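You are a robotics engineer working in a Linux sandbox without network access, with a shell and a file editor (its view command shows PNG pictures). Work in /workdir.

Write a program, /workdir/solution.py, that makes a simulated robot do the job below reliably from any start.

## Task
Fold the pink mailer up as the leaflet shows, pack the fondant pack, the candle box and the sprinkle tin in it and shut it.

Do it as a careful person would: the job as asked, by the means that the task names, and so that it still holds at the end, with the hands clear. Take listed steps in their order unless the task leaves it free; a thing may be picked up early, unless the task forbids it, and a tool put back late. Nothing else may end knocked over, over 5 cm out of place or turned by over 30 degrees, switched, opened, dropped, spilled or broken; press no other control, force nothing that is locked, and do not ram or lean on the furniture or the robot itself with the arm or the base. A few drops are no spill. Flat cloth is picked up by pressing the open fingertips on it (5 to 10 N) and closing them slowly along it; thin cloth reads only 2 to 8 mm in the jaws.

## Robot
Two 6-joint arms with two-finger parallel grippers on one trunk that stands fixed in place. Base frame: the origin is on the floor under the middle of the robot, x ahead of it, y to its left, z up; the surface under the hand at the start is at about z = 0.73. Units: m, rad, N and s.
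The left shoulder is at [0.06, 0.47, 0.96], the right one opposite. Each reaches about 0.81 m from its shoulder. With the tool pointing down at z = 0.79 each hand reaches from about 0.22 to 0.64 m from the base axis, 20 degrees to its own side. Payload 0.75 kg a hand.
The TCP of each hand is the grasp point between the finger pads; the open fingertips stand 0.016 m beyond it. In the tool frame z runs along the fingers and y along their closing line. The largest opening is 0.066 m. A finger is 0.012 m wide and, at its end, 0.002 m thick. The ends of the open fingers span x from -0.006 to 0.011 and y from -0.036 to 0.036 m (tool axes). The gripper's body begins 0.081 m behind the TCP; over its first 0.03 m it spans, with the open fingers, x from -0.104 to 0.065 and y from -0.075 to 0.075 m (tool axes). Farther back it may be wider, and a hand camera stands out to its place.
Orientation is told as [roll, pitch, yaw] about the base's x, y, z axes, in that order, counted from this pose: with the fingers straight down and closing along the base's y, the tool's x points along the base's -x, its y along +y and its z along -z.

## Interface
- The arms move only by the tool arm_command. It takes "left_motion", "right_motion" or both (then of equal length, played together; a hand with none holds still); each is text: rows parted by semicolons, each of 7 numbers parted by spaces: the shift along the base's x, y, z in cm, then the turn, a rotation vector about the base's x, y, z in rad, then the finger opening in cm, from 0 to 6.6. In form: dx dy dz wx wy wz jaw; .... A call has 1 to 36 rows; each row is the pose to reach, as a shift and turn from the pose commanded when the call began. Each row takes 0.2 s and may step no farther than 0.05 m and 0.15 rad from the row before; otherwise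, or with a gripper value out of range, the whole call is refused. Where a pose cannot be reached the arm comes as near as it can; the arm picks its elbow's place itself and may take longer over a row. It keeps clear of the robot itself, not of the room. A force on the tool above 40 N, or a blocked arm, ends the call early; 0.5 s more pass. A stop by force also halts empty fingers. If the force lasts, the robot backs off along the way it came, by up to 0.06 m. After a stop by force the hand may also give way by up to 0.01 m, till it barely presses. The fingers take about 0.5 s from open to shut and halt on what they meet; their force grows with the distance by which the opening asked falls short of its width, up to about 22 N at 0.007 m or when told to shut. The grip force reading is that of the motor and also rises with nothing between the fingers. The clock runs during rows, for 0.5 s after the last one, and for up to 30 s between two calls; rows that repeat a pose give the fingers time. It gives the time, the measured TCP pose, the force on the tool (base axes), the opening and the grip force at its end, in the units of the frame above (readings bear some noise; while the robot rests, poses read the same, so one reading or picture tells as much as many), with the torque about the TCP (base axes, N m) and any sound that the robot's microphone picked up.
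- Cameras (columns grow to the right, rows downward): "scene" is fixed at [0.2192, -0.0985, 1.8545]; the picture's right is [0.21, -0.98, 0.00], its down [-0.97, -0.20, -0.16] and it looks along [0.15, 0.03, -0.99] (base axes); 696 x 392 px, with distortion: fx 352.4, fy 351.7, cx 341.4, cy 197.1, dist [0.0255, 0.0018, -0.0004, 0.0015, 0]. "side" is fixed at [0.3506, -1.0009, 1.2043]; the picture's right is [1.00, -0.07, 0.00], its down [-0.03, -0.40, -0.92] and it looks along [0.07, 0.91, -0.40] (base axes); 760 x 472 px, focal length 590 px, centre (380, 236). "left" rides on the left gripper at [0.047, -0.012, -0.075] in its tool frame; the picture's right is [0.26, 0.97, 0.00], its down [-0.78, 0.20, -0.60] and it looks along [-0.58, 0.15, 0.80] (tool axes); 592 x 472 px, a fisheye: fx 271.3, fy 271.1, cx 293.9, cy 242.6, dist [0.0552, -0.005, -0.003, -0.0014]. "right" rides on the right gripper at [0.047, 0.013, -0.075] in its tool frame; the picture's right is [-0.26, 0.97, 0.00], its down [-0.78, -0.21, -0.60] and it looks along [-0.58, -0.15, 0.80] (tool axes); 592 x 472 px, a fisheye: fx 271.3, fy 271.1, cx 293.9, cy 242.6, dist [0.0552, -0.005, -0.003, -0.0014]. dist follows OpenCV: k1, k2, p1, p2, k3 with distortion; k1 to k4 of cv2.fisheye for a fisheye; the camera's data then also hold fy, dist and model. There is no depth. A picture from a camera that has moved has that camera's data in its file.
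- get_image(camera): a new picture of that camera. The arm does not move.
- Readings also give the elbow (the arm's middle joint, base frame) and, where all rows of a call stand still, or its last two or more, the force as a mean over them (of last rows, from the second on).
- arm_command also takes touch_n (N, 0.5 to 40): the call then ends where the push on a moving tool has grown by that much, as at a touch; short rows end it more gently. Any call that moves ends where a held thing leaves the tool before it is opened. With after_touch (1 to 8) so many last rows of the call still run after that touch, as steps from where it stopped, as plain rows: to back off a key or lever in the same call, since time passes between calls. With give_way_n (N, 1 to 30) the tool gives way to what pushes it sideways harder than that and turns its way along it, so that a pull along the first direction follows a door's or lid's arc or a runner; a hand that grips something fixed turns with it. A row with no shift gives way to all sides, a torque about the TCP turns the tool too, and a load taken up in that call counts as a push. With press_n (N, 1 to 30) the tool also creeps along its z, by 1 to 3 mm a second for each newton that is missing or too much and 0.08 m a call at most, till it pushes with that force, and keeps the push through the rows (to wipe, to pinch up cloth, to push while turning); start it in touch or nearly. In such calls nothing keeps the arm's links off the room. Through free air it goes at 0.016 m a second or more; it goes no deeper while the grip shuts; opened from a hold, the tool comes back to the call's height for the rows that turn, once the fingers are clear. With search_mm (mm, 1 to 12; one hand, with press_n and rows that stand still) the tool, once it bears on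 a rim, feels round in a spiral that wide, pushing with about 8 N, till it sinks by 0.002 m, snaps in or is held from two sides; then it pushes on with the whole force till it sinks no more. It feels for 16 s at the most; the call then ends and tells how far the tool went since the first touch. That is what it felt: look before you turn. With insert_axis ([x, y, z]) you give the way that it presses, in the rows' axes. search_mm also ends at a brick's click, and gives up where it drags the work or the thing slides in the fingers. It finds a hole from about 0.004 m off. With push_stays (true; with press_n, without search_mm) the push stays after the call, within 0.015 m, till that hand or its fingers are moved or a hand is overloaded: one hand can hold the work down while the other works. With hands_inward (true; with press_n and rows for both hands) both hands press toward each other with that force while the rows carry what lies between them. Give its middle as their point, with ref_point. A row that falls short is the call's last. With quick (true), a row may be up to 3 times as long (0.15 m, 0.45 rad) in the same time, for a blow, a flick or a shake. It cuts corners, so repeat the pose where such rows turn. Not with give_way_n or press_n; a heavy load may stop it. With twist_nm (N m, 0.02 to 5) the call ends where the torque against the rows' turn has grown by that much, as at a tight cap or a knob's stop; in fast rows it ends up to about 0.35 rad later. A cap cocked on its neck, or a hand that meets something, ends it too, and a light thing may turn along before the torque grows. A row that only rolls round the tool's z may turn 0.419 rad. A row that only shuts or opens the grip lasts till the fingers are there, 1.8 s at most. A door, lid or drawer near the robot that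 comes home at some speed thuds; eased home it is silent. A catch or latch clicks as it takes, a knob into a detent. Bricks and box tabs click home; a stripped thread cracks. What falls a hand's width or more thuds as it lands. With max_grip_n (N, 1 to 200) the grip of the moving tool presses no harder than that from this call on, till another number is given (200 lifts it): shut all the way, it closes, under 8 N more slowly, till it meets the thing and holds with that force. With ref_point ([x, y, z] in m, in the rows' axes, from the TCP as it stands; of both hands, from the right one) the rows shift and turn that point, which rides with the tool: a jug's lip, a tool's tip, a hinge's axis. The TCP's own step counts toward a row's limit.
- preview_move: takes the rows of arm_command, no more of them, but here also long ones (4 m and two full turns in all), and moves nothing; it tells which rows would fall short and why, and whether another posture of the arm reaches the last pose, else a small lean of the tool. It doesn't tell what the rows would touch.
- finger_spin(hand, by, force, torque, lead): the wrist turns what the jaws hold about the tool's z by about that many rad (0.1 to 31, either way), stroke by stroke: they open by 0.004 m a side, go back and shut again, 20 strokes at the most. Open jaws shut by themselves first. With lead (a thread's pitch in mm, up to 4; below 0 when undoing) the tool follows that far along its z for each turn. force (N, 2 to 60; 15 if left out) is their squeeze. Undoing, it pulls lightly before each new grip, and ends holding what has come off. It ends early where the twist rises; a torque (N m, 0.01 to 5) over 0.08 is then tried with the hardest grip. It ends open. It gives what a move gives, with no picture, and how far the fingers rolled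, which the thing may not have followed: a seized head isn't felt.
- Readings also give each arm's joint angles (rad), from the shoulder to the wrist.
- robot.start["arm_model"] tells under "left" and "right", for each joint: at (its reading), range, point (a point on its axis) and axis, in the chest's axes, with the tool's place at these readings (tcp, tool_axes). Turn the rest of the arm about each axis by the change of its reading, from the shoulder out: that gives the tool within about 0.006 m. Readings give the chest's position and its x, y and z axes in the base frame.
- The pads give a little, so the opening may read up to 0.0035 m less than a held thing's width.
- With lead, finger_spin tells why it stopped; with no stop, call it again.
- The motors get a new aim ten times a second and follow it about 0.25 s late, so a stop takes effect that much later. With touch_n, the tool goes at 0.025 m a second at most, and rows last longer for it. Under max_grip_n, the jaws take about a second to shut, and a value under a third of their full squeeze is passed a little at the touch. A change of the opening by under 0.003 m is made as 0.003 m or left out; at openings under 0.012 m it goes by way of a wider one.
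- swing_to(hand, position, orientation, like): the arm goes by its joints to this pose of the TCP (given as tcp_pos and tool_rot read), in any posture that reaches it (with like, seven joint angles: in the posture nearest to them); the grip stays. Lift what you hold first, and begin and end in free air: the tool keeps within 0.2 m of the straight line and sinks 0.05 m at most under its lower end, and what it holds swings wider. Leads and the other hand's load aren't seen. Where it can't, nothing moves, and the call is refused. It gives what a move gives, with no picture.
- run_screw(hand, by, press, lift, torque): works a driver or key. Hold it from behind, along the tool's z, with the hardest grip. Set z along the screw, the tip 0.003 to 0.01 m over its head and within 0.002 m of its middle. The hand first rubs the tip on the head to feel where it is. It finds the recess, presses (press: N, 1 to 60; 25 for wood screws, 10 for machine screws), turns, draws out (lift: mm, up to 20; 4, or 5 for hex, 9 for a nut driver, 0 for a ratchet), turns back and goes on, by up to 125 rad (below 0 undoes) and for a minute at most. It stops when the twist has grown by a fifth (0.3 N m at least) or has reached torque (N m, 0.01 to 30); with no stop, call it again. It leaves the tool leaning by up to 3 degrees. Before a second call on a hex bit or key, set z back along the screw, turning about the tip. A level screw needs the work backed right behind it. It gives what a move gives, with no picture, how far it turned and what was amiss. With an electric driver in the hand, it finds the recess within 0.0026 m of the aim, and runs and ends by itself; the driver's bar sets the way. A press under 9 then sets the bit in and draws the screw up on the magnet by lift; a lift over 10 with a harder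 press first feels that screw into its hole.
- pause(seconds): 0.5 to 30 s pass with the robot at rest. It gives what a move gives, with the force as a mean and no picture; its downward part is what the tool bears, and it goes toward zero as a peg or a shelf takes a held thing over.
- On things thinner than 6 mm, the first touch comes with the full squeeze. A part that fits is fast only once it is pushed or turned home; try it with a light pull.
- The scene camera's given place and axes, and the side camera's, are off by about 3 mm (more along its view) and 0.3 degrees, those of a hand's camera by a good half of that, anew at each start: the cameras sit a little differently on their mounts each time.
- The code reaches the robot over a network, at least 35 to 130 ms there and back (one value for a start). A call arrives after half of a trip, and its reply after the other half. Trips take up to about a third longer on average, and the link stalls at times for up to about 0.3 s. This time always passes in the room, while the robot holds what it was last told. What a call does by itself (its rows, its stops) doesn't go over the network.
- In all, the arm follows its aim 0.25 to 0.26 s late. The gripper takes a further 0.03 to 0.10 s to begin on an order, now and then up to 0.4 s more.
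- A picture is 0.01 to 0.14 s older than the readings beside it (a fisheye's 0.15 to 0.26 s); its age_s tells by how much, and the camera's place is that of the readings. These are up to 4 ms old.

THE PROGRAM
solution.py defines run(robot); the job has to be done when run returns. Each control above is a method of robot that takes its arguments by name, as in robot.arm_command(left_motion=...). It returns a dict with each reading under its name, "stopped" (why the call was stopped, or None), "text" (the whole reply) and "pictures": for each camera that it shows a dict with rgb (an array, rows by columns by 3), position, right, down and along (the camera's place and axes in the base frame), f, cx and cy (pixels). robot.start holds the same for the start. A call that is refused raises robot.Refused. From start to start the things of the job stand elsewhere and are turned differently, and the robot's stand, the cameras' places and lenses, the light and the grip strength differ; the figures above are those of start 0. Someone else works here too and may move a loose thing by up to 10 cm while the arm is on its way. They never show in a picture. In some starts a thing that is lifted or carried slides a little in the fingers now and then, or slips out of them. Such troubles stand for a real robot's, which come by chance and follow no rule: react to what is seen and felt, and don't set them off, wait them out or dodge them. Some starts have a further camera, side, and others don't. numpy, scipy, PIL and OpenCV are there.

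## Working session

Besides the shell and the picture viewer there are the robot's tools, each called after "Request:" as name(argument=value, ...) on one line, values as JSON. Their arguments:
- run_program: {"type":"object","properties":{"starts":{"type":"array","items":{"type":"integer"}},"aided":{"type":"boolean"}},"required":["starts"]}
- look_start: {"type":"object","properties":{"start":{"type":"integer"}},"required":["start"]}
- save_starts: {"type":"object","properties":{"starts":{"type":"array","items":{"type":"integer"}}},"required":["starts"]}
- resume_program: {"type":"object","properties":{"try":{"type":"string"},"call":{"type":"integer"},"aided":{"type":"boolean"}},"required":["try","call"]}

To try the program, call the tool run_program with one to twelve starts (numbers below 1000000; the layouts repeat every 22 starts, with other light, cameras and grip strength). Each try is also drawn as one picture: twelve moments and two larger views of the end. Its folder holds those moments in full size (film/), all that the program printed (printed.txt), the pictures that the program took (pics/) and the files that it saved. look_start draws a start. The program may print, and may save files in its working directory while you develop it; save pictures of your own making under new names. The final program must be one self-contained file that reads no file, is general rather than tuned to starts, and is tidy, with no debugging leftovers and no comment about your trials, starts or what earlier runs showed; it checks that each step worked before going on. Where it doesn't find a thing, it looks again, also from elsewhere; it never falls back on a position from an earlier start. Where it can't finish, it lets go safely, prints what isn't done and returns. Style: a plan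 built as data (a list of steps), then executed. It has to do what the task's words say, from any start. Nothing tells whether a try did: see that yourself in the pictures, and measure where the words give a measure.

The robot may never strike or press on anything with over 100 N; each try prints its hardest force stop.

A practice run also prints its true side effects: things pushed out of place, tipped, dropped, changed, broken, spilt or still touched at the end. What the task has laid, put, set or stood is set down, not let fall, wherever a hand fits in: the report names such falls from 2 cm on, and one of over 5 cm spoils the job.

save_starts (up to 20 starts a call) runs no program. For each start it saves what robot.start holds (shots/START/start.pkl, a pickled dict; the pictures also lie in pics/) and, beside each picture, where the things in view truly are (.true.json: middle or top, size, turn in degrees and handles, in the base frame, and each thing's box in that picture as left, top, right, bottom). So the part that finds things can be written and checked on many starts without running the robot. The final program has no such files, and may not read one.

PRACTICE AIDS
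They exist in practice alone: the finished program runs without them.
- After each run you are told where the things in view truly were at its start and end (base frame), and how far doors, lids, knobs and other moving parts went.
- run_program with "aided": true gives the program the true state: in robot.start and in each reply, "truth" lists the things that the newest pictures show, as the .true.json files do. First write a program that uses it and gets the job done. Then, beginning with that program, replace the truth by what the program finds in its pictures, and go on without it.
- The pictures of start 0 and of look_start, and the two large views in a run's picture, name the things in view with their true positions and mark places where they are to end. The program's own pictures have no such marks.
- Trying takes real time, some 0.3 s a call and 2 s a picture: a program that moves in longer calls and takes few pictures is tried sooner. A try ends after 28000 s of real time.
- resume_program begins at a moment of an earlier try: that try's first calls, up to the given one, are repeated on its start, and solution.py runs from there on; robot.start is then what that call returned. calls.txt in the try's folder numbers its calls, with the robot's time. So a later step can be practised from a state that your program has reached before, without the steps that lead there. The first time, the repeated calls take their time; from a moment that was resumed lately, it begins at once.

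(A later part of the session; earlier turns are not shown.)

```bash
cd /workdir && cat src/p5.py
```

```text
# ---------------------------------------------------------------- the plan

Hold = namedtuple('Hold', 'hand take release arguments', defaults=(Job.let_go, ()))
Step = namedtuple('Step', 'name stand hold work arguments result', defaults=((), None))
Bent = namedtuple('Bent', 'creases least')      # a step's result: these creases are bent by at least so much, together

FOR_BACK_WALL = Hold('left', Job.hold_flap, arguments=(-0.042, 0.125, 41, 5, 5))
FOR_FRONT_WALL = Hold('left', Job.hold_flap, arguments=(-0.005, 0.14, 41, 15, -6))
ON_OUTER_WALL = Hold('left', Job.hold_flap, arguments=(-0.005, 0.14, 41))
ON_INNER_WALL = Hold('left', Job.hold_flap, arguments=(-0.01, 0.2, 35))
BY_BACK_WALL = Hold('left', Job.hold_back_wall, Job.let_go_of_back_wall)
ON_FINISHED_WALL = Hold('left', Job.hold_ridge, arguments=('right', -0.012, 56))
ON_LEFT_RIDGE, ON_RIGHT_RIDGE = (Hold(hand, Job.hold_ridge, arguments=(hand, -0.008, 66)) for hand in HANDS)
FOR_LID = Hold('left', Job.hold_ridge, arguments=('left', -0.022, 66, 0.044, 14, (0.0865, 0.092)))

# For each stage, the places of the mailer (x, y, yaw in degrees) where both arms can work, the best first, given its
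# present yaw. The blank turns easily only while it is flat, so it keeps its yaw till its front wall stands.
FLAT_YAWS = (-12, 4)
SWIVELLED = vec(0.34, -0.29, -2 * DEG)
ROWS = np.arange(-0.27, -0.331, -0.005)
STANDS = {
    'back wall': lambda yaw: [(0.35 - 0.0017 * yaw - dx, y, yaw) for y in ROWS for dx in (0, 0.015, 0.03)],
    'front wall': lambda yaw: [(0.4 + 0.001 * yaw - dx, y, yaw) for y in ROWS for dx in (0, 0.008)],
    'right ears': lambda _: [(0.4 - 0.002 * more, y, 10 + more) for y in ROWS for more in (0, 6, 12)],
    'right wall': lambda _: [(0.4, y, 35) for y in ROWS[:6]],
    'left side': lambda _: [(0.36, y, 193) for y in (-0.21, -0.22)],
    'packing': lambda _: [(x, y, 280) for x, y in ((0.335, -0.11), (0.33, -0.122), (0.325, -0.135), (0.315, -0.145))] + [
        (0.36, -0.31, 350), (0.36, -0.36, 350)],
    'lid': lambda _: [(0.335, y, 353) for y in (-0.175, -0.185)]}

PLAN = [
    Step('find the mailer and the goods', None, None, Job.survey),
    Step('lift the back wall', 'back wall', FOR_BACK_WALL, Job.lift_back_wall, (), Bent(['back'], 17)),
    Step('fold the back wall up', 'back wall', ON_INNER_WALL, Job.crease_back_wall, (), Bent(['back'], 66)),
    Step('lift the front wall', 'front wall', FOR_FRONT_WALL, Job.lift_front_wall, (), Bent(['front'], 30)),
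    Step('fold the front wall up', 'front wall', ON_INNER_WALL, Job.crease_front_wall, (), Bent(['front'], 75)),
    Step('fold the right back ear in', 'right ears', ON_OUTER_WALL, Job.crease_ear, ('right', 'back'), Bent(['right back ear'], 80)),
    Step('fold the right front ear in', 'right ears', ON_OUTER_WALL, Job.crease_ear, ('right', 'front'), Bent(['right front ear'], 80)),
    Step('lift the right edge', 'right wall', ON_OUTER_WALL, Job.lift_inner_wall, ('right',), Bent(wall_creases('right'), 8)),
    Step('raise the right wall', 'right wall', ON_OUTER_WALL, Job.raise_outer_wall, ('right',), Bent(['right outer'], 33)),
    Step('bend its top', 'right wall', BY_BACK_WALL, Job.crease_wall_top, ('right',), Bent(['right top', 'right inner'], 52)),
    Step('roll the right wall over', 'right wall', BY_BACK_WALL, Job.roll_wall_over, ('right',)),
    Step('fold the left back ear in', 'left side', ON_FINISHED_WALL, Job.crease_ear, ('left', 'back'), Bent(['left back ear'], 80)),
    Step('fold the left front ear in', 'left side', ON_FINISHED_WALL, Job.crease_ear, ('left', 'front'), Bent(['left front ear'], 80)),
    Step('lift the left edge', 'left side', ON_FINISHED_WALL, Job.lift_inner_wall, ('left',), Bent(wall_creases('left'), 8)),
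    Step('raise the left wall', 'left side', ON_FINISHED_WALL, Job.raise_outer_wall, ('left',), Bent(['left outer'], 33)),
    Step('bend its top', 'left side', ON_FINISHED_WALL, Job.crease_wall_top, ('left',), Bent(['left top', 'left inner'], 52)),
    Step('roll the left wall over', 'left side', ON_FINISHED_WALL, Job.roll_wall_over, ('left',)),
    Step('pack the fondant pack', 'packing', None, Job.pack, ('fondant pack',)),
    Step('pack the candle box', 'packing', None, Job.pack, ('candle box',)),
    Step('pack the sprinkle tin', 'packing', None, Job.pack, ('sprinkle tin',)),
    Step('fold the tuck flap', 'lid', ON_RIGHT_RIDGE, Job.crease_tuck, ('left',), Bent(['tuck'], 62)),
    Step('fold the left wing', 'lid', ON_RIGHT_RIDGE, Job.crease_wing, ('left',), Bent(['left wing'], 84)),
    Step('fold the right wing', 'lid', ON_LEFT_RIDGE, Job.crease_wing, ('right',), Bent(['right wing'], 84)),
    Step('shut the lid', 'lid', FOR_LID, Job.shut_lid, (), Bent(['lid'], 86)),
    Step('see that it stays shut', 'lid', None, Job.inspect, (), Bent(['lid'], 86))]


class Foreman:
    """Carries the plan out: brings the mailer to each step's stand, has it held, and repeats what did not work."""
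    TRIES = 7
    REACH = 0.697                               # of the left hand's fingertips on the table, from its shoulder
    NEAREST = 0.295                             # their least x, for the hand to clear the plate between the arms

    def __init__(self, job):
        self.job, self.stand = job, None

    def gap_to_board(self, place):
        job = self.job
        rots, shifts, _ = BLANK.place(job.tracker.moved_to(place))
        points = np.einsum('nij,nj->ni', rots[BLANK.owner], BLANK.points) + shifts[BLANK.owner]
        board = block(vec(*job.board[:2], TABLE), (*BOARD[:2], 0.03), job.board[2])
        return (points @ board[:, :3].T - board[:, 3]).max(1).min()

    def overreach(self, step, place):
        """How far a step's good, or its hold on a flap, lies outside easy reach, with the mailer at a place."""
        job = self.job
        if step.work is Job.pack:
            return max(0, 0.01 - max(job.rig.ease(choice, place) for choice in job.grips(*step.arguments, place)))
        if not step.hold or step.hold.take is not Job.hold_flap:
            return 0
        tip = job.placed(pose(vec(*step.hold.arguments[:2], 0), W, U), place).tip
        return max(0, np.linalg.norm((tip - job.rig.arms['left'].chain.points[1])[:2]) - self.REACH, self.NEAREST - tip[0])

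    def best_place(self, step):
        """The first of the stand's places that is well clear of the board, or else the clearest."""
        places = (vec(x, y, yaw * DEG) for x, y, yaw in STANDS[step.stand](self.job.place[2] / DEG))
        return max(places, key=lambda place: min(self.gap_to_board(place), 0.025) - 10 * self.overreach(step, place))

    def release(self):
        job = self.job
        if job.holding:
            job.holding.release(job, job.holding.hand)
            job.holding = None

    def bring_to_stand(self, step, within):
        job = self.job
        for tried in range(7):
            yaw, flat = job.place[2] / DEG, job.tracker.angle('back') < 5
            if flat and not FLAT_YAWS[0] < yaw < FLAT_YAWS[1]:
                self.release()
                job.swivel(SWIVELLED)
                continue
            if not self.stand or self.stand[0] != step.stand or step.work is Job.pack and not tried:
                self.stand = step.stand, self.best_place(step)
            place, by_wall = self.stand[1], job.tracker.angle('front') > 55 and step.stand != 'front wall'
            slack = vec(within, within, 5 * DEG if by_wall else np.inf) * (2 if job.holding or tried > 2 else 1)
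            in_reach = job.holding or tried > 2 or self.overreach(step, job.place) < self.overreach(step, place) + 0.004
            if np.all(abs(job.place - place) < slack) and in_reach or job.tracker.angle('lid') > 20:
                return
            self.release()
            job.park('left')
            job.carry(place) if by_wall else job.drag(*place[:2])
        raise Failed('the mailer cannot be brought to where the arms can work on it')

    def do(self, step, afresh=False):
        job = self.job
        if step.stand:
            self.bring_to_stand(step, 0.008 if afresh else 0.012)
        if step.hold != job.holding:
            self.release()
            if step.hold:
                job.park(other(step.hold.hand))
                step.hold.take(job, step.hold.hand, *step.hold.arguments)
                job.holding = step.hold
        step.work(job, *step.arguments)
        require(not step.result or self.shortfall(step) <= 0, 'the card is not bent far enough', Missed)

    def shortfall(self, step):
        return step.result.least - self.job.angles(step.result.creases).sum()

    def carry_out(self, plan):
        """Gives the steps that are left undone. After trouble, it first repeats a step at that stand whose result is lost."""
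        waiting, tries, afresh = list(range(len(plan))), [0] * len(plan), False
        while waiting and tries[waiting[0]] < self.TRIES:
            step = plan[waiting[0]]
            tries[waiting[0]] += 1
            try:
                if afresh:
                    self.job.recover()
                if not (afresh and step.result and self.shortfall(step) < -4):
                    self.do(step, afresh)
                waiting, afresh = waiting[1:], False
            except Failed as trouble:
                print('%s: %s' % (step.name, trouble))
                afresh = not isinstance(trouble, Missed) or tries[waiting[0]] % 3 == 0
                waiting = [k for k, earlier in enumerate(plan[:waiting[0]])
                           if earlier.stand == step.stand and earlier.result and self.shortfall(earlier) > 0] + waiting
        return [plan[k] for k in waiting]


def run(robot):
    job = Job(robot)
    undone = Foreman(job).carry_out(PLAN)
    job.withdraw()
    print('Not done: ' + ', '.join(step.name for step in undone) if undone else 'The mailer is packed and shut.')
```

```bash
cd /workdir && sed -n 1,430p src/p4.py
```

```text
# ---------------------------------------------------------------- the job

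SIDES = {'left': 1, 'right': -1}
ENDS = {'back': 1, 'front': -1}
PARKED = {'left': pose(vec(0.27, 0.22, 0.93), W, -U, OPEN), 'right': pose(vec(0.27, -0.5, 0.93), W, -U, OPEN)}
LOOKOUTS = [pose(vec(x, y, 1.0), W, -U, OPEN) for x, y in ((0.33, 0.22), (0.33, 0.05), (0.42, 0.3), (0.28, -0.02))]
EAR_STROKES = {         # the hand's azimuth, tilt and roll, the tip's height and its gap to the ear, at 0, 60 and 148 degrees
    'right back ear': ((11, 0, -11), (52, 55, 62), (225, 212, 176), (0.02, 0.022, 0.027), (0.007, 0.003, 0.004)),
    'left back ear': ((8, 11, -14), (54, 51, 60), (220, 207, 182), (0.013, 0.017, 0.024), (0.008, 0.003, 0.005)),
    'right front ear': ((8, 8, 0), (40, 40, 42), (25, 10, -5), (0.015, 0.022, 0.028), (0.007, 0.003, 0.004)),
    'left front ear': ((8, 8, 0), (40, 40, 42), (25, 10, -5), (0.015, 0.022, 0.028), (0.007, 0.003, 0.004))}
WALL_STATES = [         # the angles of a side wall's three creases, from flat to rolled over
    (0, 0, 15), (15, 0, 15), (30, 0, 15), (44, 0, 17), (32, 25, 18), (46, 25, 18), (48, 48, 21), (55, 55, 45), (60, 55, 65),
    (75, 60, 85), (90, 76, 104)]
SWIVELS = {             # the edge to push, the way to push it and the point that the blank then turns about
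    'left': (vec(0.27, -0.078, 0), V, vec(-0.044, 0, 0)), 'right': (vec(0.056, -0.215, 0), -U, vec(0.06, 0.105, 0))}


def ramp(x, *knots):
    """Linear interpolation through (x, value) knots."""
    return np.interp(x, *zip(*knots))


def wall_creases(side):
    return side + ' outer', side + ' top', side + ' inner'


def require(condition, trouble, kind=Failed):
    if not condition:
        raise kind(trouble)


class Job:
    """What the robot can do to the mailer and the goods. Poses are in the mailer's frame; a place is x, y and yaw."""

    def __init__(self, robot):
        self.rig = Rig(robot)
        self.tracker = self.rig.tracker
        self.holding = None                     # the hold that keeps the mailer still
        self.at_work = ('back',)                # the creases that were last worked on
        self.locked = set()                     # the creases that a finished side wall keeps still
        self.presses = Counter()                # how often each side wall has been pressed home
        self.board = None
        self.goods = {}                         # where each good was last seen
        self.packed = {}                        # from where to where each packed good lies along v, and its top
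        self.carried = None                     # the hand, the good in it and the pose that it was taken in

    @property
    def place(self):
        return self.tracker.x[[0, 1, 3]]

    def placed(self, p, place=None):
        x, y, yaw = self.place if place is None else place
        rot = turn(W, yaw)
        return Pose(vec(x, y, TABLE) + rot @ p.tip, rot @ p.rot, p.jaw, rot @ p.push)

    def local(self, p):
        x, y, yaw = self.place
        rot = turn(W, -yaw)
        return Pose(rot @ (p.tip - vec(x, y, TABLE)), rot @ p.rot, p.jaw, rot @ p.push)

    def spot(self, panel, u, v, w=0.0, folds=None):
        """Where a point of the flat blank is with the creases as they are, or as given."""
        x = self.tracker.x.copy()
        x[:6] = 0, 0, HALF, 0, 0, 0
        for name, degrees in (folds or {}).items():
            x[BLANK.index[name]] = degrees * DEG
        rots, shifts, _ = BLANK.place(x)
        k = BLANK.names.index(panel)
        return rots[k] @ vec(u, v, w) + shifts[k]

    def go(self, hand, *poses, **options):
        self.rig.move(hand, [self.placed(p) for p in poses], **options)

    def press(self, hand, *poses, **options):
        """Goes through poses that push hard, and again less hard if that is too much for the robot."""
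        for share in (1, 0.85, 0.7):
            with suppress(Overloaded):
                return self.go(hand, *(p._replace(push=share * p.push) for p in poses), **options)
        raise Failed('the %s hand meets too much force' % hand)

    def travel(self, hand, p):
        self.rig.travel(hand, self.placed(p))

    def shift(self, hand, by, **options):
        """Lets off any push and moves by so much."""
        p = self.local(self.rig.goal(hand))._replace(push=ZERO)
        self.go(hand, p, moved(p, by), **options)

    def park(self, *hands):
        for hand in hands:
            if apart(self.rig.goal(hand), PARKED[hand])[0] > 0.02:
                self.rig.travel(hand, PARKED[hand])

    def wait(self, seconds):
        self.rig.call('pause', seconds=seconds)

    def back_out(self, hand):
        """Lets go of anything and draws the hand back along its fingers."""
        arm = self.rig.arms[hand]
        arm.rest_on_readings()
        with suppress(Failed):
            self.rig.anchor(hand, 0.002)
        if self.carried and hand == self.carried[0]:
            self.put_back()
        p = self.rig.goal(hand)._replace(jaw=max(arm.gap, 0.028))
        if p.tip[2] < 0.92:
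            self.rig.move(hand, [p] * 3 + [moved(p, 0.02 * W - 0.075 * p.rot[:, 2])], pace=0.015, max_grip_n=200)

    def withdraw(self):
        """Takes both hands away from wherever they are, the one that holds the mailer last."""
        hands = sorted(HANDS, key=lambda hand: self.holding is not None and hand == self.holding.hand)
        self.holding = None
        for hand in hands * 3:
            with suppress(Failed):
                if apart(self.rig.where(hand), PARKED[hand])[0] > 0.03:
                    with suppress(Failed):
                        self.back_out(hand)
                    self.park(hand)
                    self.rig.anchor(hand, 0.002)

    def recover(self):
        """After trouble, takes the hands away and sees anew where the mailer is and how it is folded."""
        self.withdraw()
        before = self.tracker.x.copy(), self.tracker.cov.copy()
        self.find_mailer()
        before[0][[0, 1, 3]] = self.place
        self.tracker.x, self.tracker.cov = before
        self.tracker.loosen(0.01, 3)
        self.surround()
        self.refit(self.pictures())
        self.park(*HANDS)

    # ------------------------------------------------------------ looking

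    def find_mailer(self, swing=45):
        """Finds the mailer afresh, with the hands parked."""
        views = self.pictures()
        for lookout in (None, *LOOKOUTS):
            if lookout:
                self.rig.travel('left', lookout)
                views[:2] = self.rig.view('scene'), self.rig.view('left')
            self.tracker.search(views[0], swing)
            fit = self.tracker.update(views[0])
            if fit.hits > max(40, fit.misses):
                self.tracker.update(*views[1:])
                return
        raise Failed('the mailer is not to be seen')

    def surround(self):
        """Brings each hand to where it sees the whole mailer from its side."""
        for hand in HANDS:
            sides = (turn(W, azimuth * DEG) @ V * SIDES[hand] for azimuth in (0, 15, -15))
            choices = ((hand, pose(vec(*self.place[:2], TABLE + 0.17) + 0.28 * out, lean(out, 78), W, OPEN)) for out in sides)
            self.rig.travel(*max(choices, key=self.rig.ease))

    def pictures(self):
        return [self.rig.view(camera) for camera in ('scene', *HANDS)]

    def assume(self, panels, state):
        for panel, degrees in zip(panels, state):
            self.tracker.expect(panel, degrees, 5)

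    def refit(self, views):
        """Seeks the mailer, and the angle of each crease that is free to move, afresh."""
        def vary(panels=(), state=()):
            tracker.x[BLANK.size:], tracker.cov = errors, cov.copy()
            tracker.loosen(0.006, 2, set(sum(groups, ())) - self.locked, 3)
            self.assume(panels, state)

        def search():
            vary()
            tracker.search(views[0])

        tracker = self.tracker
        errors, cov = tracker.x[BLANK.size:].copy(), tracker.cov.copy()
        groups = dict.fromkeys([self.at_work, ('back',), ('lid',), ('tuck',), ('front',), ('left wing',), ('right wing',)])
        for _ in range(2):
            fit = tracker.choose(views, [vary, search])
            for panels in filter(self.locked.isdisjoint, groups):
                states = WALL_STATES if len(panels) > 1 else np.arange(0, 105, 13)[:, None]
                fit = tracker.choose(views, [vary, *(partial(vary, panels, state) for state in states)])
            if fit.good:
                break

    def doubt_state(self, before):
        """Fits everything afresh, from a state of the tracker. The mailer has to be about where it was."""
        self.tracker.x, self.tracker.cov = before
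        place = self.place
        self.refit(self.pictures())
        require(np.all(abs(self.place - place) < (0.015, 0.015, 6 * DEG)), 'the mailer is not where it was')

    def look(self, *cameras):
        """Takes in new pictures. The mailer has to be about where and as it was."""
        before = self.tracker.x, self.tracker.cov
        fit = self.tracker.update(*(self.rig.view(camera) for camera in cameras))
        if fit.misses > max(fit.hits, 20):
            self.doubt_state(before)
            require(np.all(abs(self.tracker.x - before[0])[6:BLANK.size] < 20 * DEG), 'the mailer is not folded as it was')
        return fit

    def angles(self, panels):
        return vec(*map(self.tracker.angle, panels))

    def bending(self, *panels):
        """Notes that creases are about to be worked on, and gives their angles."""
        self.at_work = panels
        return self.angles(panels)

    def measure(self, panels, *expected):
        """Looks how far creases are bent that should have come to rest at about these angles."""
        others = WALL_STATES if len(panels) > 1 else np.arange(expected[0] + 12, 0, -12)[:, None]
        self.assume(panels, expected)
        before = self.tracker.x, self.tracker.cov
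        if not self.tracker.choose(self.pictures(), [partial(self.assume, panels, state) for state in (expected, *others)]).good:
            self.doubt_state(before)
        return self.angles(panels)

    def support(self, x, y):
        """The height of what a good rests on at a point outside the mailer."""
        if self.board is None:
            return TABLE + BOARD[2]
        offset = turn(W, -self.board[2])[:2, :2] @ (vec(x, y) - self.board[:2])
        return TABLE + BOARD[2] * np.all(abs(offset) < BOARD[:2])

    def sight(self, view, name):
        place = self.tracker.sight(view, GOODS[name], TABLE + BOARD[2] + GOODS_HEIGHT)
        return None if place is None else self.tracker.sight(view, GOODS[name], self.support(*place[:2]) + GOODS_HEIGHT)

    def find_goods(self, *names):
        missing = list(names)
        for lookout in (None, *LOOKOUTS):
            if lookout:
                self.rig.travel('left', lookout)
            for camera in ('scene', 'left', 'right'):
                view = self.rig.view(camera)
                seen = {name: self.sight(view, name) for name in missing}
                self.goods.update({name: place for name, place in seen.items() if place is not None})
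                missing = [name for name in missing if seen[name] is None]
                if not missing:
                    return self.note_obstacles()
        raise Failed('the %s is not to be seen' % missing[0])

    def note_obstacles(self, held=None):
        self.rig.obstacles = [block(vec(x, y, TABLE), (GOODS[name].length / 2, GOODS[name].width / 2, 0.026), yaw)
                              for name, (x, y, yaw) in self.goods.items() if name not in self.packed and name != held]

    def survey(self):
        """Finds the mailer, the goods and the board that they lie on in a row."""
        self.withdraw()
        for hand in HANDS:
            self.tracker.calibrate(self.rig.view(hand))
        self.find_mailer(180)
        self.find_goods(*GOODS)
        row = np.array(list(self.goods.values()))[:, :2]
        across = np.linalg.svd(row - row.mean(0))[2][1]
        self.board = vec(*row.mean(0), math.atan2(across[1], across[0]))

    # ------------------------------------------------------------ holding the mailer

    def press_on(self, hand, point, wrist, eye, jaw, force, brace=ZERO):
        """Pins the mailer to the table under the fingertips. brace is a level push against the other hand's to come."""
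        touch = pose(point + 0.005 * math.sqrt(1 - wrist[2] ** 2) * W, wrist, eye, jaw)
        self.travel(hand, moved(touch, 0.05 * (W + wrist)))
        self.look(hand)
        self.go(hand, moved(touch, 0.014 * W), free=True, stay=1)
        self.press(hand, touch, touch._replace(push=-force * W), touch._replace(push=brace - force * W), pace=0.008)
        self.tracker.loosen(0.002, 0.7)

    def let_go(self, hand):
        self.shift(hand, 0.05 * (W - self.local(self.rig.goal(hand)).rot[:, 2]))

    def hold_flap(self, hand, u, v, tilt, azimuth=15, brace=0):
        towards = turn(W, azimuth * DEG - self.place[2] / 2) @ V
        self.press_on(hand, vec(u, v, 2 * HALF), lean(towards, tilt), towards, 0.05, 17, brace * U)

    def hold_ridge(self, hand, side, u, tilt, jaw=OPEN, force=22, limits=(0.081, 0.09)):
        """Leans on a finished side wall from outside, with the fingertips on its top between these limits of v."""
        out, aim = SIDES[side] * V, np.mean(limits) + 0.002
        for _ in range(4):
            self.press_on(hand, vec(u, aim * out[1], 0.0745), lean(out, tilt), W, jaw, force)
            self.look(hand)
            landed = self.local(self.rig.where(hand)).tip @ out
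            if limits[0] < landed < limits[1]:
                return
            self.shift(hand, 0.02 * W)
            aim += np.clip(0.4 * (np.mean(limits) - landed), -0.003, 0.003)
        raise Failed('the fingers do not come to rest on the %s wall' % side)

    def hold_back_wall(self, hand):
        """Pinches the back wall by its left corner, sets it upright and presses it to the table."""
        def astride(v, w):
            return moved(grip, vec(w / math.tan(self.tracker.angle('back') * DEG), v, w) - grip.tip * (0, 1, 1))._replace(jaw=OPEN)

        grip = pose(vec(0.058, 0.078, 0.066), lean(V, 78), -W)
        self.travel(hand, astride(0.165, 0.086))
        self.look(hand)
        self.go(hand, astride(0.165, 0.086), astride(0.078, 0.066), pace=0.02, stay=1, free=True)
        self.go(hand, grip._replace(jaw=0.012), grip, pace=0.004, stay=3)
        self.go(hand, grip._replace(push=-7 * W), stay=1)
        self.tracker.loosen(0.004, 3)
        require(self.measure(['back'], 90)[0] > 83, 'the back wall is not held upright')

    def let_go_of_back_wall(self, hand):
        grip = self.local(self.rig.goal(hand))._replace(push=ZERO)
        self.go(hand, grip, grip._replace(jaw=0.04), stay=2)
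        self.shift(hand, 0.08 * V + 0.03 * W, pace=0.02)
        if self.tracker.angle('right outer') < 80:
            self.tracker.expect('back', 78, 5)

    # ------------------------------------------------------------ moving the mailer

    def slide(self, path, force, place):
        """Slides the right hand's fingertips along a level path, pressing down, which should bring the blank to a place."""
        self.rig.move('right', path, pace=0.008, stay=1, press_n=force, insert_axis=[0, 0, -1])
        self.tracker.x[[0, 1, 3]] = place
        self.let_go('right')
        self.rig.anchor('right')
        self.park('right')
        self.find_mailer()

    def drag(self, x, y):
        """Drags the blank under the fingertips, without turning it."""
        place, (u, eye) = vec(x, y, self.place[2]), (0.095, -U) if self.tracker.angle('back') < 5 else (-0.008, U)
        self.press_on('right', vec(u, 0, 2 * HALF), lean(-U, 7), eye, 0.03, 4)
        held, way = self.rig.goal('right'), np.r_[place[:2] - self.place[:2], 0]
        self.slide([moved(held, f * way)._replace(push=held.push + 5 * unit(way)) for f in np.linspace(0, 1, 9)], 6, place)

    def swivel(self, place):
        """Turns the flat blank to a place by pushing one of its edges along the table."""
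        def swung(point, angle):
            return pivot + turn(W, angle) @ (point - pivot)

        edge, way, pivot = SWIVELS['left' if place[2] > self.place[2] else 'right']
        start = place[:2] + ((turn(W, place[2]) - turn(W, self.place[2])) @ pivot)[:2]
        if np.linalg.norm(self.place[:2] - start) > 0.025:
            self.drag(*start)
        by, eye = place[2] - self.place[2], turn(W, -self.place[2]) @ -U
        self.press_on('right', edge - 0.016 * way, W, eye, 0, 2)
        path = [self.placed(pose(swung(edge - 0.004 * way, angle), W, eye, 0, -2 * W)) for angle in np.linspace(0, by, 9)]
        self.slide(path, 2, vec(*self.placed(pose(swung(ZERO, by), W, eye)).tip[:2], place[2]))

    def carry(self, place):
        """Slides the box to a place by its front wall. It turns mostly where it is farthest from the goods."""
        def path(grip):
            shares = [(f * f if place[1] > start[1] else f * (2 - f), f) for f in np.linspace(0, 1, 13)]
            return [self.placed(moved(grip, lift * W + f * squaring), start + (g, g, f) * (place - start)) for g, f in shares]

        def roll(grip):
            q = chain.posture(path(grip)[0].tip - path(grip)[0].rot @ TIP, path(grip)[0].rot)
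            rolls = []
            for p in path(grip) if q is not None else ():
                q = chain.inverse(p.tip - p.rot @ TIP, p.rot, q)
                rolls.append(abs(q[5]))
            return max(rolls, default=np.inf)

        start, chain = self.place, self.rig.arms['right'].chain
        lift = 0.006 if self.tracker.angle('right outer') > 80 else 0.003
        point = self.spot('front', -0.107, 0.025)
        squaring = self.spot('front', -0.107, 0.025, 0, {'front': 86}) - point      # the grip sets the wall upright
        grip = min((pose(point, lean(-U, 5), eye) for eye in (V, -V)), key=roll)
        astride = pose(point, lean(-U, ramp(self.tracker.angle('tuck'), (30, 5), (60, 16))), grip.rot[:, 0], 0.03)  # clear of the tuck
        self.travel('right', moved(astride, 0.06 * W))
        self.look('right')
        self.go('right', astride, grip._replace(jaw=0.03), stay=1, free=True)
        self.go('right', grip, stay=2)
        self.rig.move('right', path(grip), pace=0.015, stay=2)
        self.tracker.x[[0, 1, 3]] = place
        self.tracker.loosen(0.006, 4)
        self.tracker.expect('front', 86, 3)
        self.go('right', moved(grip, squaring), moved(grip, squaring)._replace(jaw=0.03), moved(astride, squaring), stay=2)
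        self.shift('right', 0.08 * W, stay=1)
        self.look('right', 'scene')

    # ------------------------------------------------------------ front and back wall

    def raise_edge(self, panel, u, v, aside, at, push, to, dig=3):
        """Raises a panel by pushing one fingertip against its edge, towards the crease, and rising with it.

        The finger comes down by aside from the edge, with the force dig. at(point, degrees) is its pose, push(degrees) its force.
        """
        def step(degrees, share=1.0, lift=0.0):
            edge = self.spot(panel, u, v, -HALF, {panel: degrees})
            inward = unit(np.cross(np.cross(hinge - edge, axis), -axis))
            p = at(edge, degrees)
            force = share * push(degrees) * inward + lift * np.cross(inward, axis)
            return self.tag(p._replace(tip=p.tip + depth * p.rot[:, 2], push=force), **{panel: degrees})

        _, hinge, axis, _ = BLANK.panels[panel]
        now = max(*self.bending(panel), 0)
        depth = np.clip(self.spot(panel, u, v, -HALF)[2], 0, 0.007)
        met = step(now, 0)
        start, beside = moved(met, aside), moved(met, -0.003 * unit(step(now).push * (1, 1, 0)))
        self.travel('right', moved(start, 0.07 * W))
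        self.look('right')
        self.go('right', moved(start, (0.012 + depth) * W), free=True, stay=2)
        self.look('right')
        if depth < 0.007:
            self.go('right', start, start._replace(push=-7 * W), pace=0.004, stay=2)
            self.tracker.touch(self.rig.arms['right'], TIP + (at(ZERO, now).tip @ -met.rot), TABLE)
        self.go('right', moved(start, 0.006 * W), moved(beside, 0.006 * W), pace=0.004, stay=1, free=True)
        self.rig.trim('right')
        dig *= depth < 0.007
        self.go('right', beside._replace(push=-dig * W), pace=0.002, stay=2)
        self.go('right', step(now, 0.5, min(-1, 2 - dig)), pace=0.002, stay=1)
        self.go('right', step(now, 1, min(-1, 2 - dig)), stay=2)
        self.go('right', *(step(d, 1, min(3, (d - now) / 4)) for d in np.arange(now + 4, to + 2, 4)), pace=0.0035)
        self.wait(6)
        self.go('right', step(0.8 * to, 0.8, 2), step(0.67 * to, 0.6, 1), step(0.55 * to, 0.3), pace=0.004)
        self.shift('right', 0.25 * aside + 0.03 * W, pace=0.01)
        self.tracker.loosen(0.005, 1.5)

    def lift_back_wall(self):
        """Lifts the wall by the top edge of its ear, from the gap between the ear and the wing."""
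        def at(point, degrees):
            tilt, jaw = ramp(degrees, (25, 10), (65, -8)), ramp(degrees, (25, OPEN), (65, 0.045))
            return pose(point, lean(outward, tilt), np.cross(outward, W), jaw, finger=outward)

        outward = turn(W, -8 * DEG) @ U
        self.raise_edge('back', 0.1295, 0.103, vec(0.006, 0.013, 0), at, lambda d: ramp(d, (15, 15), (45, 10), (75, 6)), 62)
        self.tracker.loosen(0, 0, ('lid', 'left wing', 'left back ear'), 4)
        self.shift('right', vec(-0.01, -0.06, 0.06), stay=2)
        self.measure(['back'], 24)

    def crease_back_wall(self):
        """Folds the wall, by its lid, far enough over that it springs back to upright."""
        def at(degrees, clear=0.0):
            folds = {'back': degrees, 'lid': 0, 'tuck': 0}
```

```bash
cd /workdir && sed -n 431,841p src/p4.py
```

```text
            if degrees <= 105:
                point = self.spot('tuck', 0.314, 0.02, 0, folds) + vec(0.011 + clear, 0, -0.02)
            else:
                point = self.spot('tuck', ramp(degrees, (108, 0.294), (128, 0.19), (140, 0.16)), 0.02, -0.005 - clear, folds)
            wrist = unit(lean(-U - V, ramp(degrees, (35, 27), (80, 0))) + ramp(degrees, (95, 0), (125, 0.35), (160, 0)) * U)
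            return self.tag(pose(point, wrist, -U, 0, (clear == 0) * ramp(degrees, (120, 0), (140, -3)) * W), back=degrees)

        now = self.bending('back')[0] + 0.7 * self.tracker.angle('lid')
        first = at(now, 0.02)
        self.travel('right', moved(first, 0.05 * W))
        self.go('right', first, *(at(d) for d in np.linspace(now, 141, 20)), pace=0.02)
        self.wait(8)
        self.go('right', *(at(d, 0.015) for d in np.linspace(141, 72, 12)), pace=0.03)
        self.tracker.loosen(0.003, 1.5, ('lid', 'tuck'), 4)
        self.shift('right', 0.05 * W, stay=1)
        self.measure(['back'], 78)

    def lift_front_wall(self):
        def at(point, degrees):
            return pose(point, lean(-U, ramp(degrees, (20, 7), (80, 12))), V, ramp(degrees, (25, OPEN), (70, 0.02)), finger=-U)

        self.raise_edge('front', -0.132, 0.075, -0.007 * U, at, lambda d: ramp(d, (15, 13), (45, 9), (75, 6)), 80, dig=5)
        self.shift('right', vec(0.01, -0.06, 0.03), stay=2)
        self.measure(['front'], 42)

    def crease_front_wall(self):
        def at(degrees, clear=0.0):
            if degrees <= 100:
                point = self.spot('front', -0.132, 0.035, 0, {'front': degrees}) + vec(-0.008 - clear, 0, -0.013)
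            else:
                point = self.spot('front', -0.119, 0.035, -0.004 - clear, {'front': degrees})
            push = (clear == 0) * ramp(degrees, (120, 0), (140, -3)) * W
            return self.tag(pose(point, lean(-U, ramp(degrees, (60, 3), (130, 26))), -V, 0, push), front=degrees)

        now, = self.bending('front')
        first = at(now, 0.008)
        self.travel('right', first._replace(tip=first.tip * (1, 1, 0) + 0.12 * W))
        self.look('right')
        self.go('right', first, *(at(d) for d in np.linspace(now, 146, 11)), pace=0.012)
        self.wait(8)
        self.go('right', *(at(d, 0.008) for d in np.linspace(146, 80, 6)), pace=0.012)
        self.tracker.loosen(0.003, 1.5)
        self.shift('right', 0.07 * W, stay=1)
        self.measure(['front'], 85)

    # ------------------------------------------------------------ ears and side walls

    def crease_ear(self, side, end):
        """Pushes an ear round, far enough that it springs back to square."""
        def at(degrees, clear=0.0):
            azimuth, tilt, roll, height, gap = (np.interp(degrees, (0, 60, 148), row) for row in EAR_STROKES[ear])
            out = turn(W, -s * t * azimuth * DEG) @ (s * V)
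            folds = {ear: degrees, end: wall + loose * (clear == 0) * ramp(degrees, (0, 0), (25, 5), (70, 2), (148, -14))}
            point, beyond = (self.spot(ear, t * (0.059 + height), s * 0.135, w, folds) for w in (-HALF - gap - clear, 1))
            eye = turn(lean(out, tilt), -s * roll * DEG) @ np.cross(out, s * W)
            return self.tag(pose(point, lean(out, tilt), eye, 0, (clear == 0) * 2.5 * unit(beyond - point)), **folds)

        s, t, ear, wall = SIDES[side], ENDS[end], '%s %s ear' % (side, end), self.tracker.angle(end)
        now, loose = self.bending(ear)[0], side == 'right' and wall > 68
        start = at(now, 0.012)
        self.travel('right', moved(start, -0.05 * start.rot[:, 2]))
        self.look('right')
        self.go('right', start, *(at(d) for d in np.linspace(now, 152, 12)), pace=0.01)
        self.wait(8)
        wall -= 14 * loose
        self.go('right', *(at(d, 0.006) for d in np.linspace(152, 70, 6)), pace=0.012)
        self.tracker.expect(end, wall, 2 + 4 * loose)
        self.tracker.loosen(0.003, 1.5, ('lid', side + ' wing'), 3)
        self.shift('right', -0.06 * at(70).rot[:, 2], stay=2)
        self.measure([ear], 93)

    def lift_inner_wall(self, side):
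        def at(point, degrees):
            return pose(point, lean(out, ramp(degrees, (20, 7), (80, 15))), U, ramp(degrees, (25, OPEN), (70, 0.02)), finger=out)

        out, (outer, top, inner) = SIDES[side] * V, wall_creases(side)
        now = self.angles([top, inner]).sum()
        self.tracker.expect(inner, now, 2)                                  # pictures hardly tell the two close creases apart
        self.tracker.expect(top, 0, 0.5)
        self.raise_edge(inner, -0.005, 0.2445 * out[1], 0.007 * out, at, lambda d: ramp(d, (15, 10), (45, 7), (75, 5)), 49 + now)
        self.tracker.loosen(0, 0, [outer], 2)
        self.tracker.expect(top, 3, 1)
        self.shift('right', 0.03 * out + 0.03 * W, stay=2)
        self.measure([inner], 13)

    def raise_outer_wall(self, side):
        """Lifts the flap's far edge, gets under it and swings the whole flap up."""
        def at(degrees, clear=0.0):
            folds = {outer: degrees, inner: bent + 8 * (clear == 0)}
            slope = max(degrees + top + bent, 65)
            point = self.spot(inner, -0.01, 0.2445 * out[1], -HALF, folds) - 0.016 * lean(out, 90 - slope) + (0.002 + clear) * out
            point[2] = max(point[2], 0.005)
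            return self.tag(pose(point, lean(out - 0.3 * U, ramp(degrees, (20, 44), (60, 30))), U), **folds)

        out, outer, inner = SIDES[side] * V, side + ' outer', side + ' inner'
        now, top, bent = self.bending(*wall_creases(side))
        first = at(now, 0.015)
        self.travel('right', moved(first, 0.05 * W))
        self.look('right')
        self.go('right', first, free=True, stay=1)
        self.go('right', *(at(d) for d in np.linspace(now, 88, 10)), pace=0.01)
        self.wait(6)
        self.go('right', *(at(d, 0.008) for d in np.linspace(88, 45, 5)), pace=0.015)
        self.tracker.loosen(0.003, 1.5)
        self.shift('right', 0.055 * out, stay=2)
        self.measure(wall_creases(side), 44, top, bent + 2)

    def on_inner_wall(self, side, angles, reach, tilt, jaw, push=ZERO, clear=0.0):
        """The pose with the inside fingertip so far down the inner wall, for the angles of its three creases."""
        out, folds = SIDES[side] * V, dict(zip(wall_creases(side), angles))
        point = self.spot(side + ' inner', -0.018, (0.173 + reach) * out[1], -HALF - 0.002 - clear, folds)
        return self.tag(pose(point, lean(out, tilt), U, jaw, push[0] * out + push[1] * W, -out), **folds)

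    def crease_wall_top(self, side):
        """Bends the stiff crease at the top of the outer wall, pressing just beyond it."""
        def at(angles, push=ZERO, clear=0.0):
            return self.on_inner_wall(side, angles, 0.012, 30, 0, push, clear)

        now = self.bending(*wall_creases(side))
        first = at(now, clear=0.02)
        self.travel('right', moved(first, 0.06 * SIDES[side] * V))
        self.look('right')
        self.go('right', first, free=True, stay=1)
        self.rig.trim('right')
        self.go('right', *(at((d, now[1] + 5, now[2] + 5), (-1.5, 0)) for d in np.linspace(now[0], 89, 6)), pace=0.006)
        self.go('right', at((89, 20, 30), (-4, -3)), at((89, 45, 32), (-3, -6)), pace=0.002, stay=1)
        self.probe()
        self.go('right', at((88, 80, 34), (0, -9)), pace=0.002, stay=1)
        self.wait(8)
        self.go('right', at((88, 70, 30)), at((80, 50, 22), clear=0.004), at((50, 40, 20), clear=0.015), pace=0.005)
        self.tracker.loosen(0.003, 1.5)
        self.shift('right', 0.04 * SIDES[side] * V + 0.02 * W, stay=2)
        self.measure(wall_creases(side), 48, 48, 21)

    def straddle_wall(self, side, now):
        """Pushes the inner wall over with one finger, which raises the outer one too, and ends astride both."""
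        def at(angles, reach=0.047, tilt=30, jaw=OPEN, clear=0.0):
            return self.on_inner_wall(side, angles, reach, tilt, jaw, ZERO, clear)

        first = at(now, clear=0.015)
        self.travel('right', moved(first, -0.025 * first.rot[:, 2]))
        self.look('right')
        self.go('right', first, *(at((d, now[1] + 5, now[2] + 5)) for d in np.linspace(now[0], 87, 4)), pace=0.012)
        self.go('right', at((87, 70, 25)), at((87, 78, 42), 0.051, 24), at((88, 82, 55), 0.057, 12, 0.057),
                pose(vec(-0.018, 0.078 * SIDES[side], 0.015), W, U, 0.042), pace=0.006)

    def straddle_limp_wall(self, side, now):
        """The same for an inner wall that was rolled before: one finger raises the outer wall, the other bends its top over."""
        def at(degrees, depth=0.008, tilt=50, jaw=0.04, clear=0.0):
            folds = {side + ' outer': degrees}
            point = self.spot(side + ' outer', -0.018, (0.1663 - depth) * out[1], -HALF - 0.001 - clear, folds)
            return self.tag(pose(point, lean(out, tilt), U, jaw, finger=out), **folds)

        out = SIDES[side] * V
        first, on_ridge = at(now[0], clear=0.018), at(90, jaw=0.013)
        self.travel('right', moved(first, -0.04 * first.rot[:, 2]))
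        self.look('right')
        self.go('right', first, free=True, stay=1)
        self.rig.trim('right')
        self.go('right', *(at(d) for d in np.linspace(now[0], 90, 6)), moved(on_ridge, 0.007 * W), pace=0.005, stay=2)
        self.press('right', on_ridge._replace(push=-out - 6 * W), on_ridge._replace(push=-2 * out - 22 * W), stay=1)
        self.wait(6)
        self.go('right', at(90, 0.012, jaw=0.03), stay=2)
        self.go('right', at(89, 0.018, 25), at(89, 0.02, 10, 0.03), at(89, 0.04, 0, 0.027), pace=0.006)

    def roll_wall_over(self, side):
        """Rolls the inner wall in, squeezes it to the outer one and presses its tabs home."""
        out, clicks = SIDES[side] * V, self.rig.clicks
        now, pinch = self.bending(*wall_creases(side)), pose(vec(-0.018, 0.09 * out[1], 0.017), W, U)
        self.straddle_wall(side, now) if now[1:].sum() < 88 else self.straddle_limp_wall(side, now)
        self.go('right', moved(pinch, -0.005 * out)._replace(jaw=0.024), moved(pinch, 0.004 * W), stay=2, pace=0.002)
        self.probe()
        low = moved(pinch, -0.004 * W)
        self.press('right', pinch, low._replace(push=-16 * W), stay=3)
        self.probe()
        self.go('right', low, stay=1)
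        ridge = pose(self.local(self.rig.where('right')).tip * (1, 1, 0) + 0.077 * W - 0.0015 * out, W, U, 0.004)
        above = moved(ridge, 0.018 * W)
        self.go('right', low._replace(jaw=0.03), stay=3)
        self.go('right', above._replace(jaw=0.03), stay=1, free=True)
        if self.rig.clicks < clicks + 2:
            self.go('right', above, moved(ridge, 0.007 * W), pace=0.004, stay=2)
            self.rig.trim('right')
            self.press('right', ridge, ridge._replace(push=-22 * W), pace=0.004, stay=3)
            self.probe()
            self.go('right', ridge, above)
        self.shift('right', vec(-0.025, 0, 0.03), stay=1)
        self.tracker.loosen(0.003, 1.5)
        self.wait(2)
        clicked, bent = self.rig.clicks > clicks, self.measure(wall_creases(side), 90, 84, 96).sum()
        require(bent > (205 if clicked else 235), 'the %s wall sprang open again' % side, Missed)
        self.presses[side] += 1
        require(clicked or self.presses[side] > 2, 'the tabs of the %s wall were not heard to click home' % side, Missed)
        creases = (*wall_creases(side), side + ' front ear', side + ' back ear', 'front', 'back')
        self.locked.update(creases)
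        for panel, degrees in zip(creases, (90, 86, 94, 90, 90, 88, 90)):
            self.tracker.expect(panel, degrees, 1.5)

    # ------------------------------------------------------------ the goods

    def grips(self, name, place=None):
        """The ways to take a good by its long sides, leaning along it: the hand, its grip, the pose above and that over the box."""
        good, (x, y, yaw) = GOODS[name], self.goods[name]
        tip, over_box = vec(x, y, self.support(x, y) + 0.0025), self.placed(self.way_into_box(name)[0], place)
        for hand in HANDS:
            shoulder = self.rig.arms[hand].chain.points[1] - tip
            angles = yaw + vec(0, 180, 8, -8, 188, 172) * DEG
            if good.length == good.width:
                angles = math.atan2(shoulder[1], shoulder[0]) + vec(35, -35, 15, -15, 80, -80) * DEG
            for angle in angles:
                grip = pose(tip, lean(turn(W, angle) @ U, good.lean), W, OPEN)
                yield hand, grip, moved(grip, 0.06 * W - 0.01 * grip.rot[:, 2]), over_box

    def pick(self, name):
        """Takes a good up, following it if it is moved on the way."""
        rig, planned = self.rig, self.goods[name]
        self.find_goods(name)
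        for _ in range(5):
            hand, grip, above, _ = choice = max(self.grips(name), key=rig.ease)
            require(rig.ease(choice) > 0.005 or np.linalg.norm(self.goods[name][:2] - planned[:2]) < 0.015,
                    'the %s has been moved out of easy reach' % name, Missed)
            self.park(other(hand))
            rig.travel(hand, above)
            expected, seen = self.goods[name], self.sight(rig.view(hand), name)
            if seen is None:
                self.park(hand)
                self.find_goods(name)
                continue
            self.goods[name] = seen
            self.note_obstacles()
            if np.linalg.norm(seen[:2] - expected[:2]) < 0.015:
                break
        else:
            raise Failed('the %s does not stay where it is seen' % name)
        grip = min((p for h, p, *_ in self.grips(name) if h == hand), key=lambda p: apart(p, grip)[1])
        rig.move(hand, [moved(grip, 0.028 * W)], pace=0.015, stay=2, free=True)
        seen = self.sight(rig.view(hand), name)
        require(seen is None or np.linalg.norm(seen[:2] - grip.tip[:2]) < 0.007, 'the %s has been moved' % name)
        rig.move(hand, [grip, grip._replace(push=-3 * W)], pace=0.008, stay=2)
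        rise = rig.where(hand).tip[2] - grip.tip[2]
        require(rise < 0.011, 'a finger came down on the %s' % name)
        grip = moved(grip, (rise + 0.003) * W)
        rig.move(hand, [grip], stay=1)
        rig.move(hand, [grip._replace(jaw=0)], stay=6, max_grip_n=4.5)
        self.probe(hand)
        along = grip.rot.T @ unit(grip.rot[:, 2] * (1, 1, 0))
        rig.arms[hand].load = np.array([(*(TIP + k * (GOODS[name].length - 0.03) / 2 * along), 0.018) for k in (-1, 0, 1)])
        self.carried = hand, name, grip._replace(jaw=0)
        self.note_obstacles(name)
        rig.move(hand, [moved(rig.goal(hand), 0.05 * W)], pace=0.015)
        require(self.has_load(), 'the %s is not in the hand' % name)

    def has_load(self):
        hand, name, _ = self.carried
        return abs(self.rig.arms[hand].gap - GOODS[name].width) < 0.008

    def set_down(self, down):
        """Lowers the carried good from above till it rests, lets go and rises again."""
        hand, name, _ = self.carried
        above, free = self.rig.goal(hand), down._replace(jaw=GOODS[name].width + 0.006)
        self.rig.move(hand, [moved(down, 0.045 * W), moved(down, 0.012 * W)], pace=0.015, stay=1, free=True)
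        self.rig.move(hand, [down._replace(push=-1.5 * W)], pace=0.004, stay=2)
        self.probe(hand)
        self.rig.move(hand, [free], stay=3, max_grip_n=200)
        self.carried, self.rig.arms[hand].load = None, np.zeros((0, 4))
        self.rig.move(hand, [moved(free, 0.03 * W), above._replace(jaw=OPEN)], pace=0.015, stay=2)

    def put_back(self):
        """Returns the carried good to where it was taken, unless it has been lost."""
        hand, _, grip = self.carried
        if self.has_load():
            self.rig.move(hand, [moved(self.rig.goal(hand), 0.03 * W)], pace=0.015)
            self.rig.travel(hand, moved(grip, 0.06 * W))
            self.set_down(grip)
        else:
            self.rig.move(hand, [self.rig.goal(hand)._replace(jaw=0.03)], stay=1, max_grip_n=200)
            self.carried, self.rig.arms[hand].load = None, np.zeros((0, 4))

    def free_spot(self, good):
        """The v and w where a good can rest in the box: on the floor clear of the lid's wings, or else on the others."""
        reach = good.width / 2 + 0.011
        for v in (-0.031, 0.031, -0.039, 0.039, -0.047, 0.047):
            if all(v + reach < low or v - reach > high for low, high, _ in self.packed.values()):
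                return v, 2 * HALF
        lows, highs, tops = zip(*self.packed.values())
        return (min(lows) + max(highs)) / 2, max(tops)

    def way_into_box(self, name):
        """The hand's poses with a good over the box and resting in it."""
        good = GOODS[name]
        v, rest = self.free_spot(good)
        down = pose(vec(min(0.018, 0.0485 - good.length / 2), v, rest + 0.0055), lean(-U, good.lean), W)
        return moved(down, (0.1 - down.tip[2]) * W - 0.012 * U), down

    def shows_in_box(self, name, camera):
        """Whether a good shows in the box. If so, it is noted as packed."""
        top = self.free_spot(GOODS[name])[1] + GOODS_HEIGHT
        points = (self.tracker.patch(self.rig.view(camera), GOODS[name], TABLE + top) - self.place[:2]) @ turn(W, self.place[2])[:2, :2]
        inside = points[np.all(abs(points) < (0.059, 0.087), 1)]
        if len(inside) > max(40, 0.7 * np.sum(np.linalg.norm(points, axis=1) < 0.15)):
            self.packed[name] = *np.percentile(inside[:, 1], (1, 99)), top
            self.note_obstacles()
        return name in self.packed

    def pack(self, name):
        self.park(*HANDS)
        if self.shows_in_box(name, 'scene'):
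            return
        self.pick(name)
        hand, (over_box, down) = self.carried[0], self.way_into_box(name)
        self.travel(hand, over_box)
        require(self.has_load(), 'the %s slipped out of the hand' % name)
        self.look(hand)
        self.set_down(self.placed(down))
        self.tracker.loosen(0.002, 1)
        self.look(hand)
        require(self.shows_in_box(name, hand), 'the %s does not show in the box' % name)

    # ------------------------------------------------------------ the lid

    def crease_tuck(self, hand):
        """Pinches the tuck flap by its side and swings it over."""
        def at(degrees, jaw=0.0, depth=0.018):
            point, beyond = (self.spot('tuck', 0.2467 + r, (0.078 - depth) * out[1], 0, {'tuck': degrees}) for r in (0.046, 1))
            return self.tag(pose(point, out, beyond - point, jaw), tuck=degrees)

        out, now = SIDES[hand] * V, self.bending('tuck')[0]
        self.travel(hand, at(now, 0.03, -0.04))
        self.look(hand)
        self.go(hand, at(now, 0.03), pace=0.02, stay=1, free=True)
        self.go(hand, at(now), stay=2)
        self.go(hand, *(at(d) for d in np.linspace(now, 140, 15)), pace=0.008)
        self.wait(8)
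        self.go(hand, *(at(d) for d in np.linspace(140, 80, 7)), pace=0.012)
        self.go(hand, at(80, 0.025), stay=2)
        self.go(hand, at(80, 0.025, -0.05), pace=0.02, stay=1)
        self.tracker.loosen(0.003, 1.5, ('lid', hand + ' wing'), 4)
        self.measure(['tuck'], 77)

    def crease_wing(self, hand):
        """Pushes the wing next to the hand round, far enough that it springs back to square."""
        def at(degrees, clear=0.0):
            folds = {wing: degrees, 'lid': lid + (clear == 0) * ramp(degrees, (0, 0), (25, 5), (90, 0), (150, -5))}
            point, beyond = (self.spot(wing, 0.18, 0.132 * s, w, folds) for w in (-HALF - 0.003 - clear, 1))
            wrist = lean(turn(W, s * ramp(degrees, (0, -18), (60, 0), (150, 24)) * DEG) @ (s * V), 72)
            return self.tag(pose(point, wrist, W, 0, (clear == 0) * 2.5 * unit(beyond - point)), **folds)

        s, wing = SIDES[hand], hand + ' wing'
        now, lid = self.bending(wing)[0], self.tracker.angle('lid')
        start, to = at(now, 0.012), 156 if now < 70 else 164
        self.travel(hand, moved(start, -0.05 * start.rot[:, 2]))
        self.look(hand)
        self.go(hand, start, *(at(d) for d in np.linspace(now, to, 12)), pace=0.01)
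        self.wait(8)
        self.go(hand, *(at(d, 0.006) for d in np.linspace(to, 75, 6)), pace=0.012)
        self.probe()
        self.go(hand, *(at(d) for d in (90, 105, 118)), *(at(d, 0.003) for d in (105, 90, 70)), pace=0.006)     # lest it overshot
        self.tracker.loosen(0.003, 1.5, ['lid'], 4)
        self.shift(hand, 0.05 * s * V, stay=2)
        self.measure([wing], 94)

    def shut_lid(self):
        """Brings the lid down under one finger, while the other bends the tuck flap in to pass the front wall."""
        def at(lid, tuck, behind, ahead, clear=0.0):
            folds = {'lid': lid, 'tuck': tuck}
            back = self.spot('lid', 0.2467 - behind, -0.03, -HALF - clear, folds)
            front = self.spot('tuck', 0.2467 + ahead, -0.03, -HALF - clear, folds)
            return self.tag(pose((back + front) / 2, np.cross(back - front, V), -V, np.linalg.norm(back - front)), **folds)

        def on_lid(lid, behind, push):
            point = self.spot('lid', 0.2467 - behind, -0.03, -HALF, {'lid': lid})
            return self.tag(pose(point, W, -V, OPEN, -push * W, U), lid=lid, tuck=ramp(lid, (60, 105), (90, 90)))

        def push_along(poses, pace):
            while poses:
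                with suppress(Slipped):             # the card is not gripped, so it may well leave a finger
                    return self.go('right', *poses, pace=pace, stay=1)
                here = self.local(self.rig.where('right'))
                poses = poses[1 + np.argmin([apart(p, here)[0] for p in poses]):]

        lid, tuck = self.bending('lid')[0], self.tracker.angle('tuck')
        first = at(lid, tuck, 0.022, 0.04, 0.007) if lid < 70 else moved(on_lid(lid, 0.038, 0), 0.01 * W)
        self.travel('right', moved(first, -0.05 * first.rot[:, 2]))
        self.look('right')
        self.go('right', first, free=True, stay=1)
        self.rig.trim('right')
        if lid < 70:
            push_along([at(ramp(f, (0, lid), (1, 48)), ramp(f, (.2, tuck), (.9, 119)), ramp(f, (.2, .022), (.9, .034)),
                           ramp(f, (.2, .04), (.9, .034))) for f in np.linspace(0, 1, 9)], 0.006)
            self.probe()
            push_along([at(52, 119, 0.035, 0.0335), at(56, 119, 0.036, 0.033), at(62, 116.5, 0.037, 0.0315),
                        at(68, 114, 0.038, 0.03)], 0.004)
            self.probe()
        push_along([on_lid(max(lid, d), 0.037, push) for d, push in ((70, 2), (80, 3), (90, 4))], 0.004)
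        self.go('right', on_lid(90, 0.037, 10), stay=2)
        self.wait(6)
        self.shift('right', 0.13 * W, pace=0.015, stay=1)
        self.wait(3)
        self.tracker.expect('tuck', 88, 8)
        self.measure(['lid'], 90)

    def inspect(self):
        """Looks at the lid with nothing touching the box."""
        self.surround()
        self.measure(['lid'], 90)

    def probe(self, *_):
        pass

    def tag(self, p, **folds):
        return p
```

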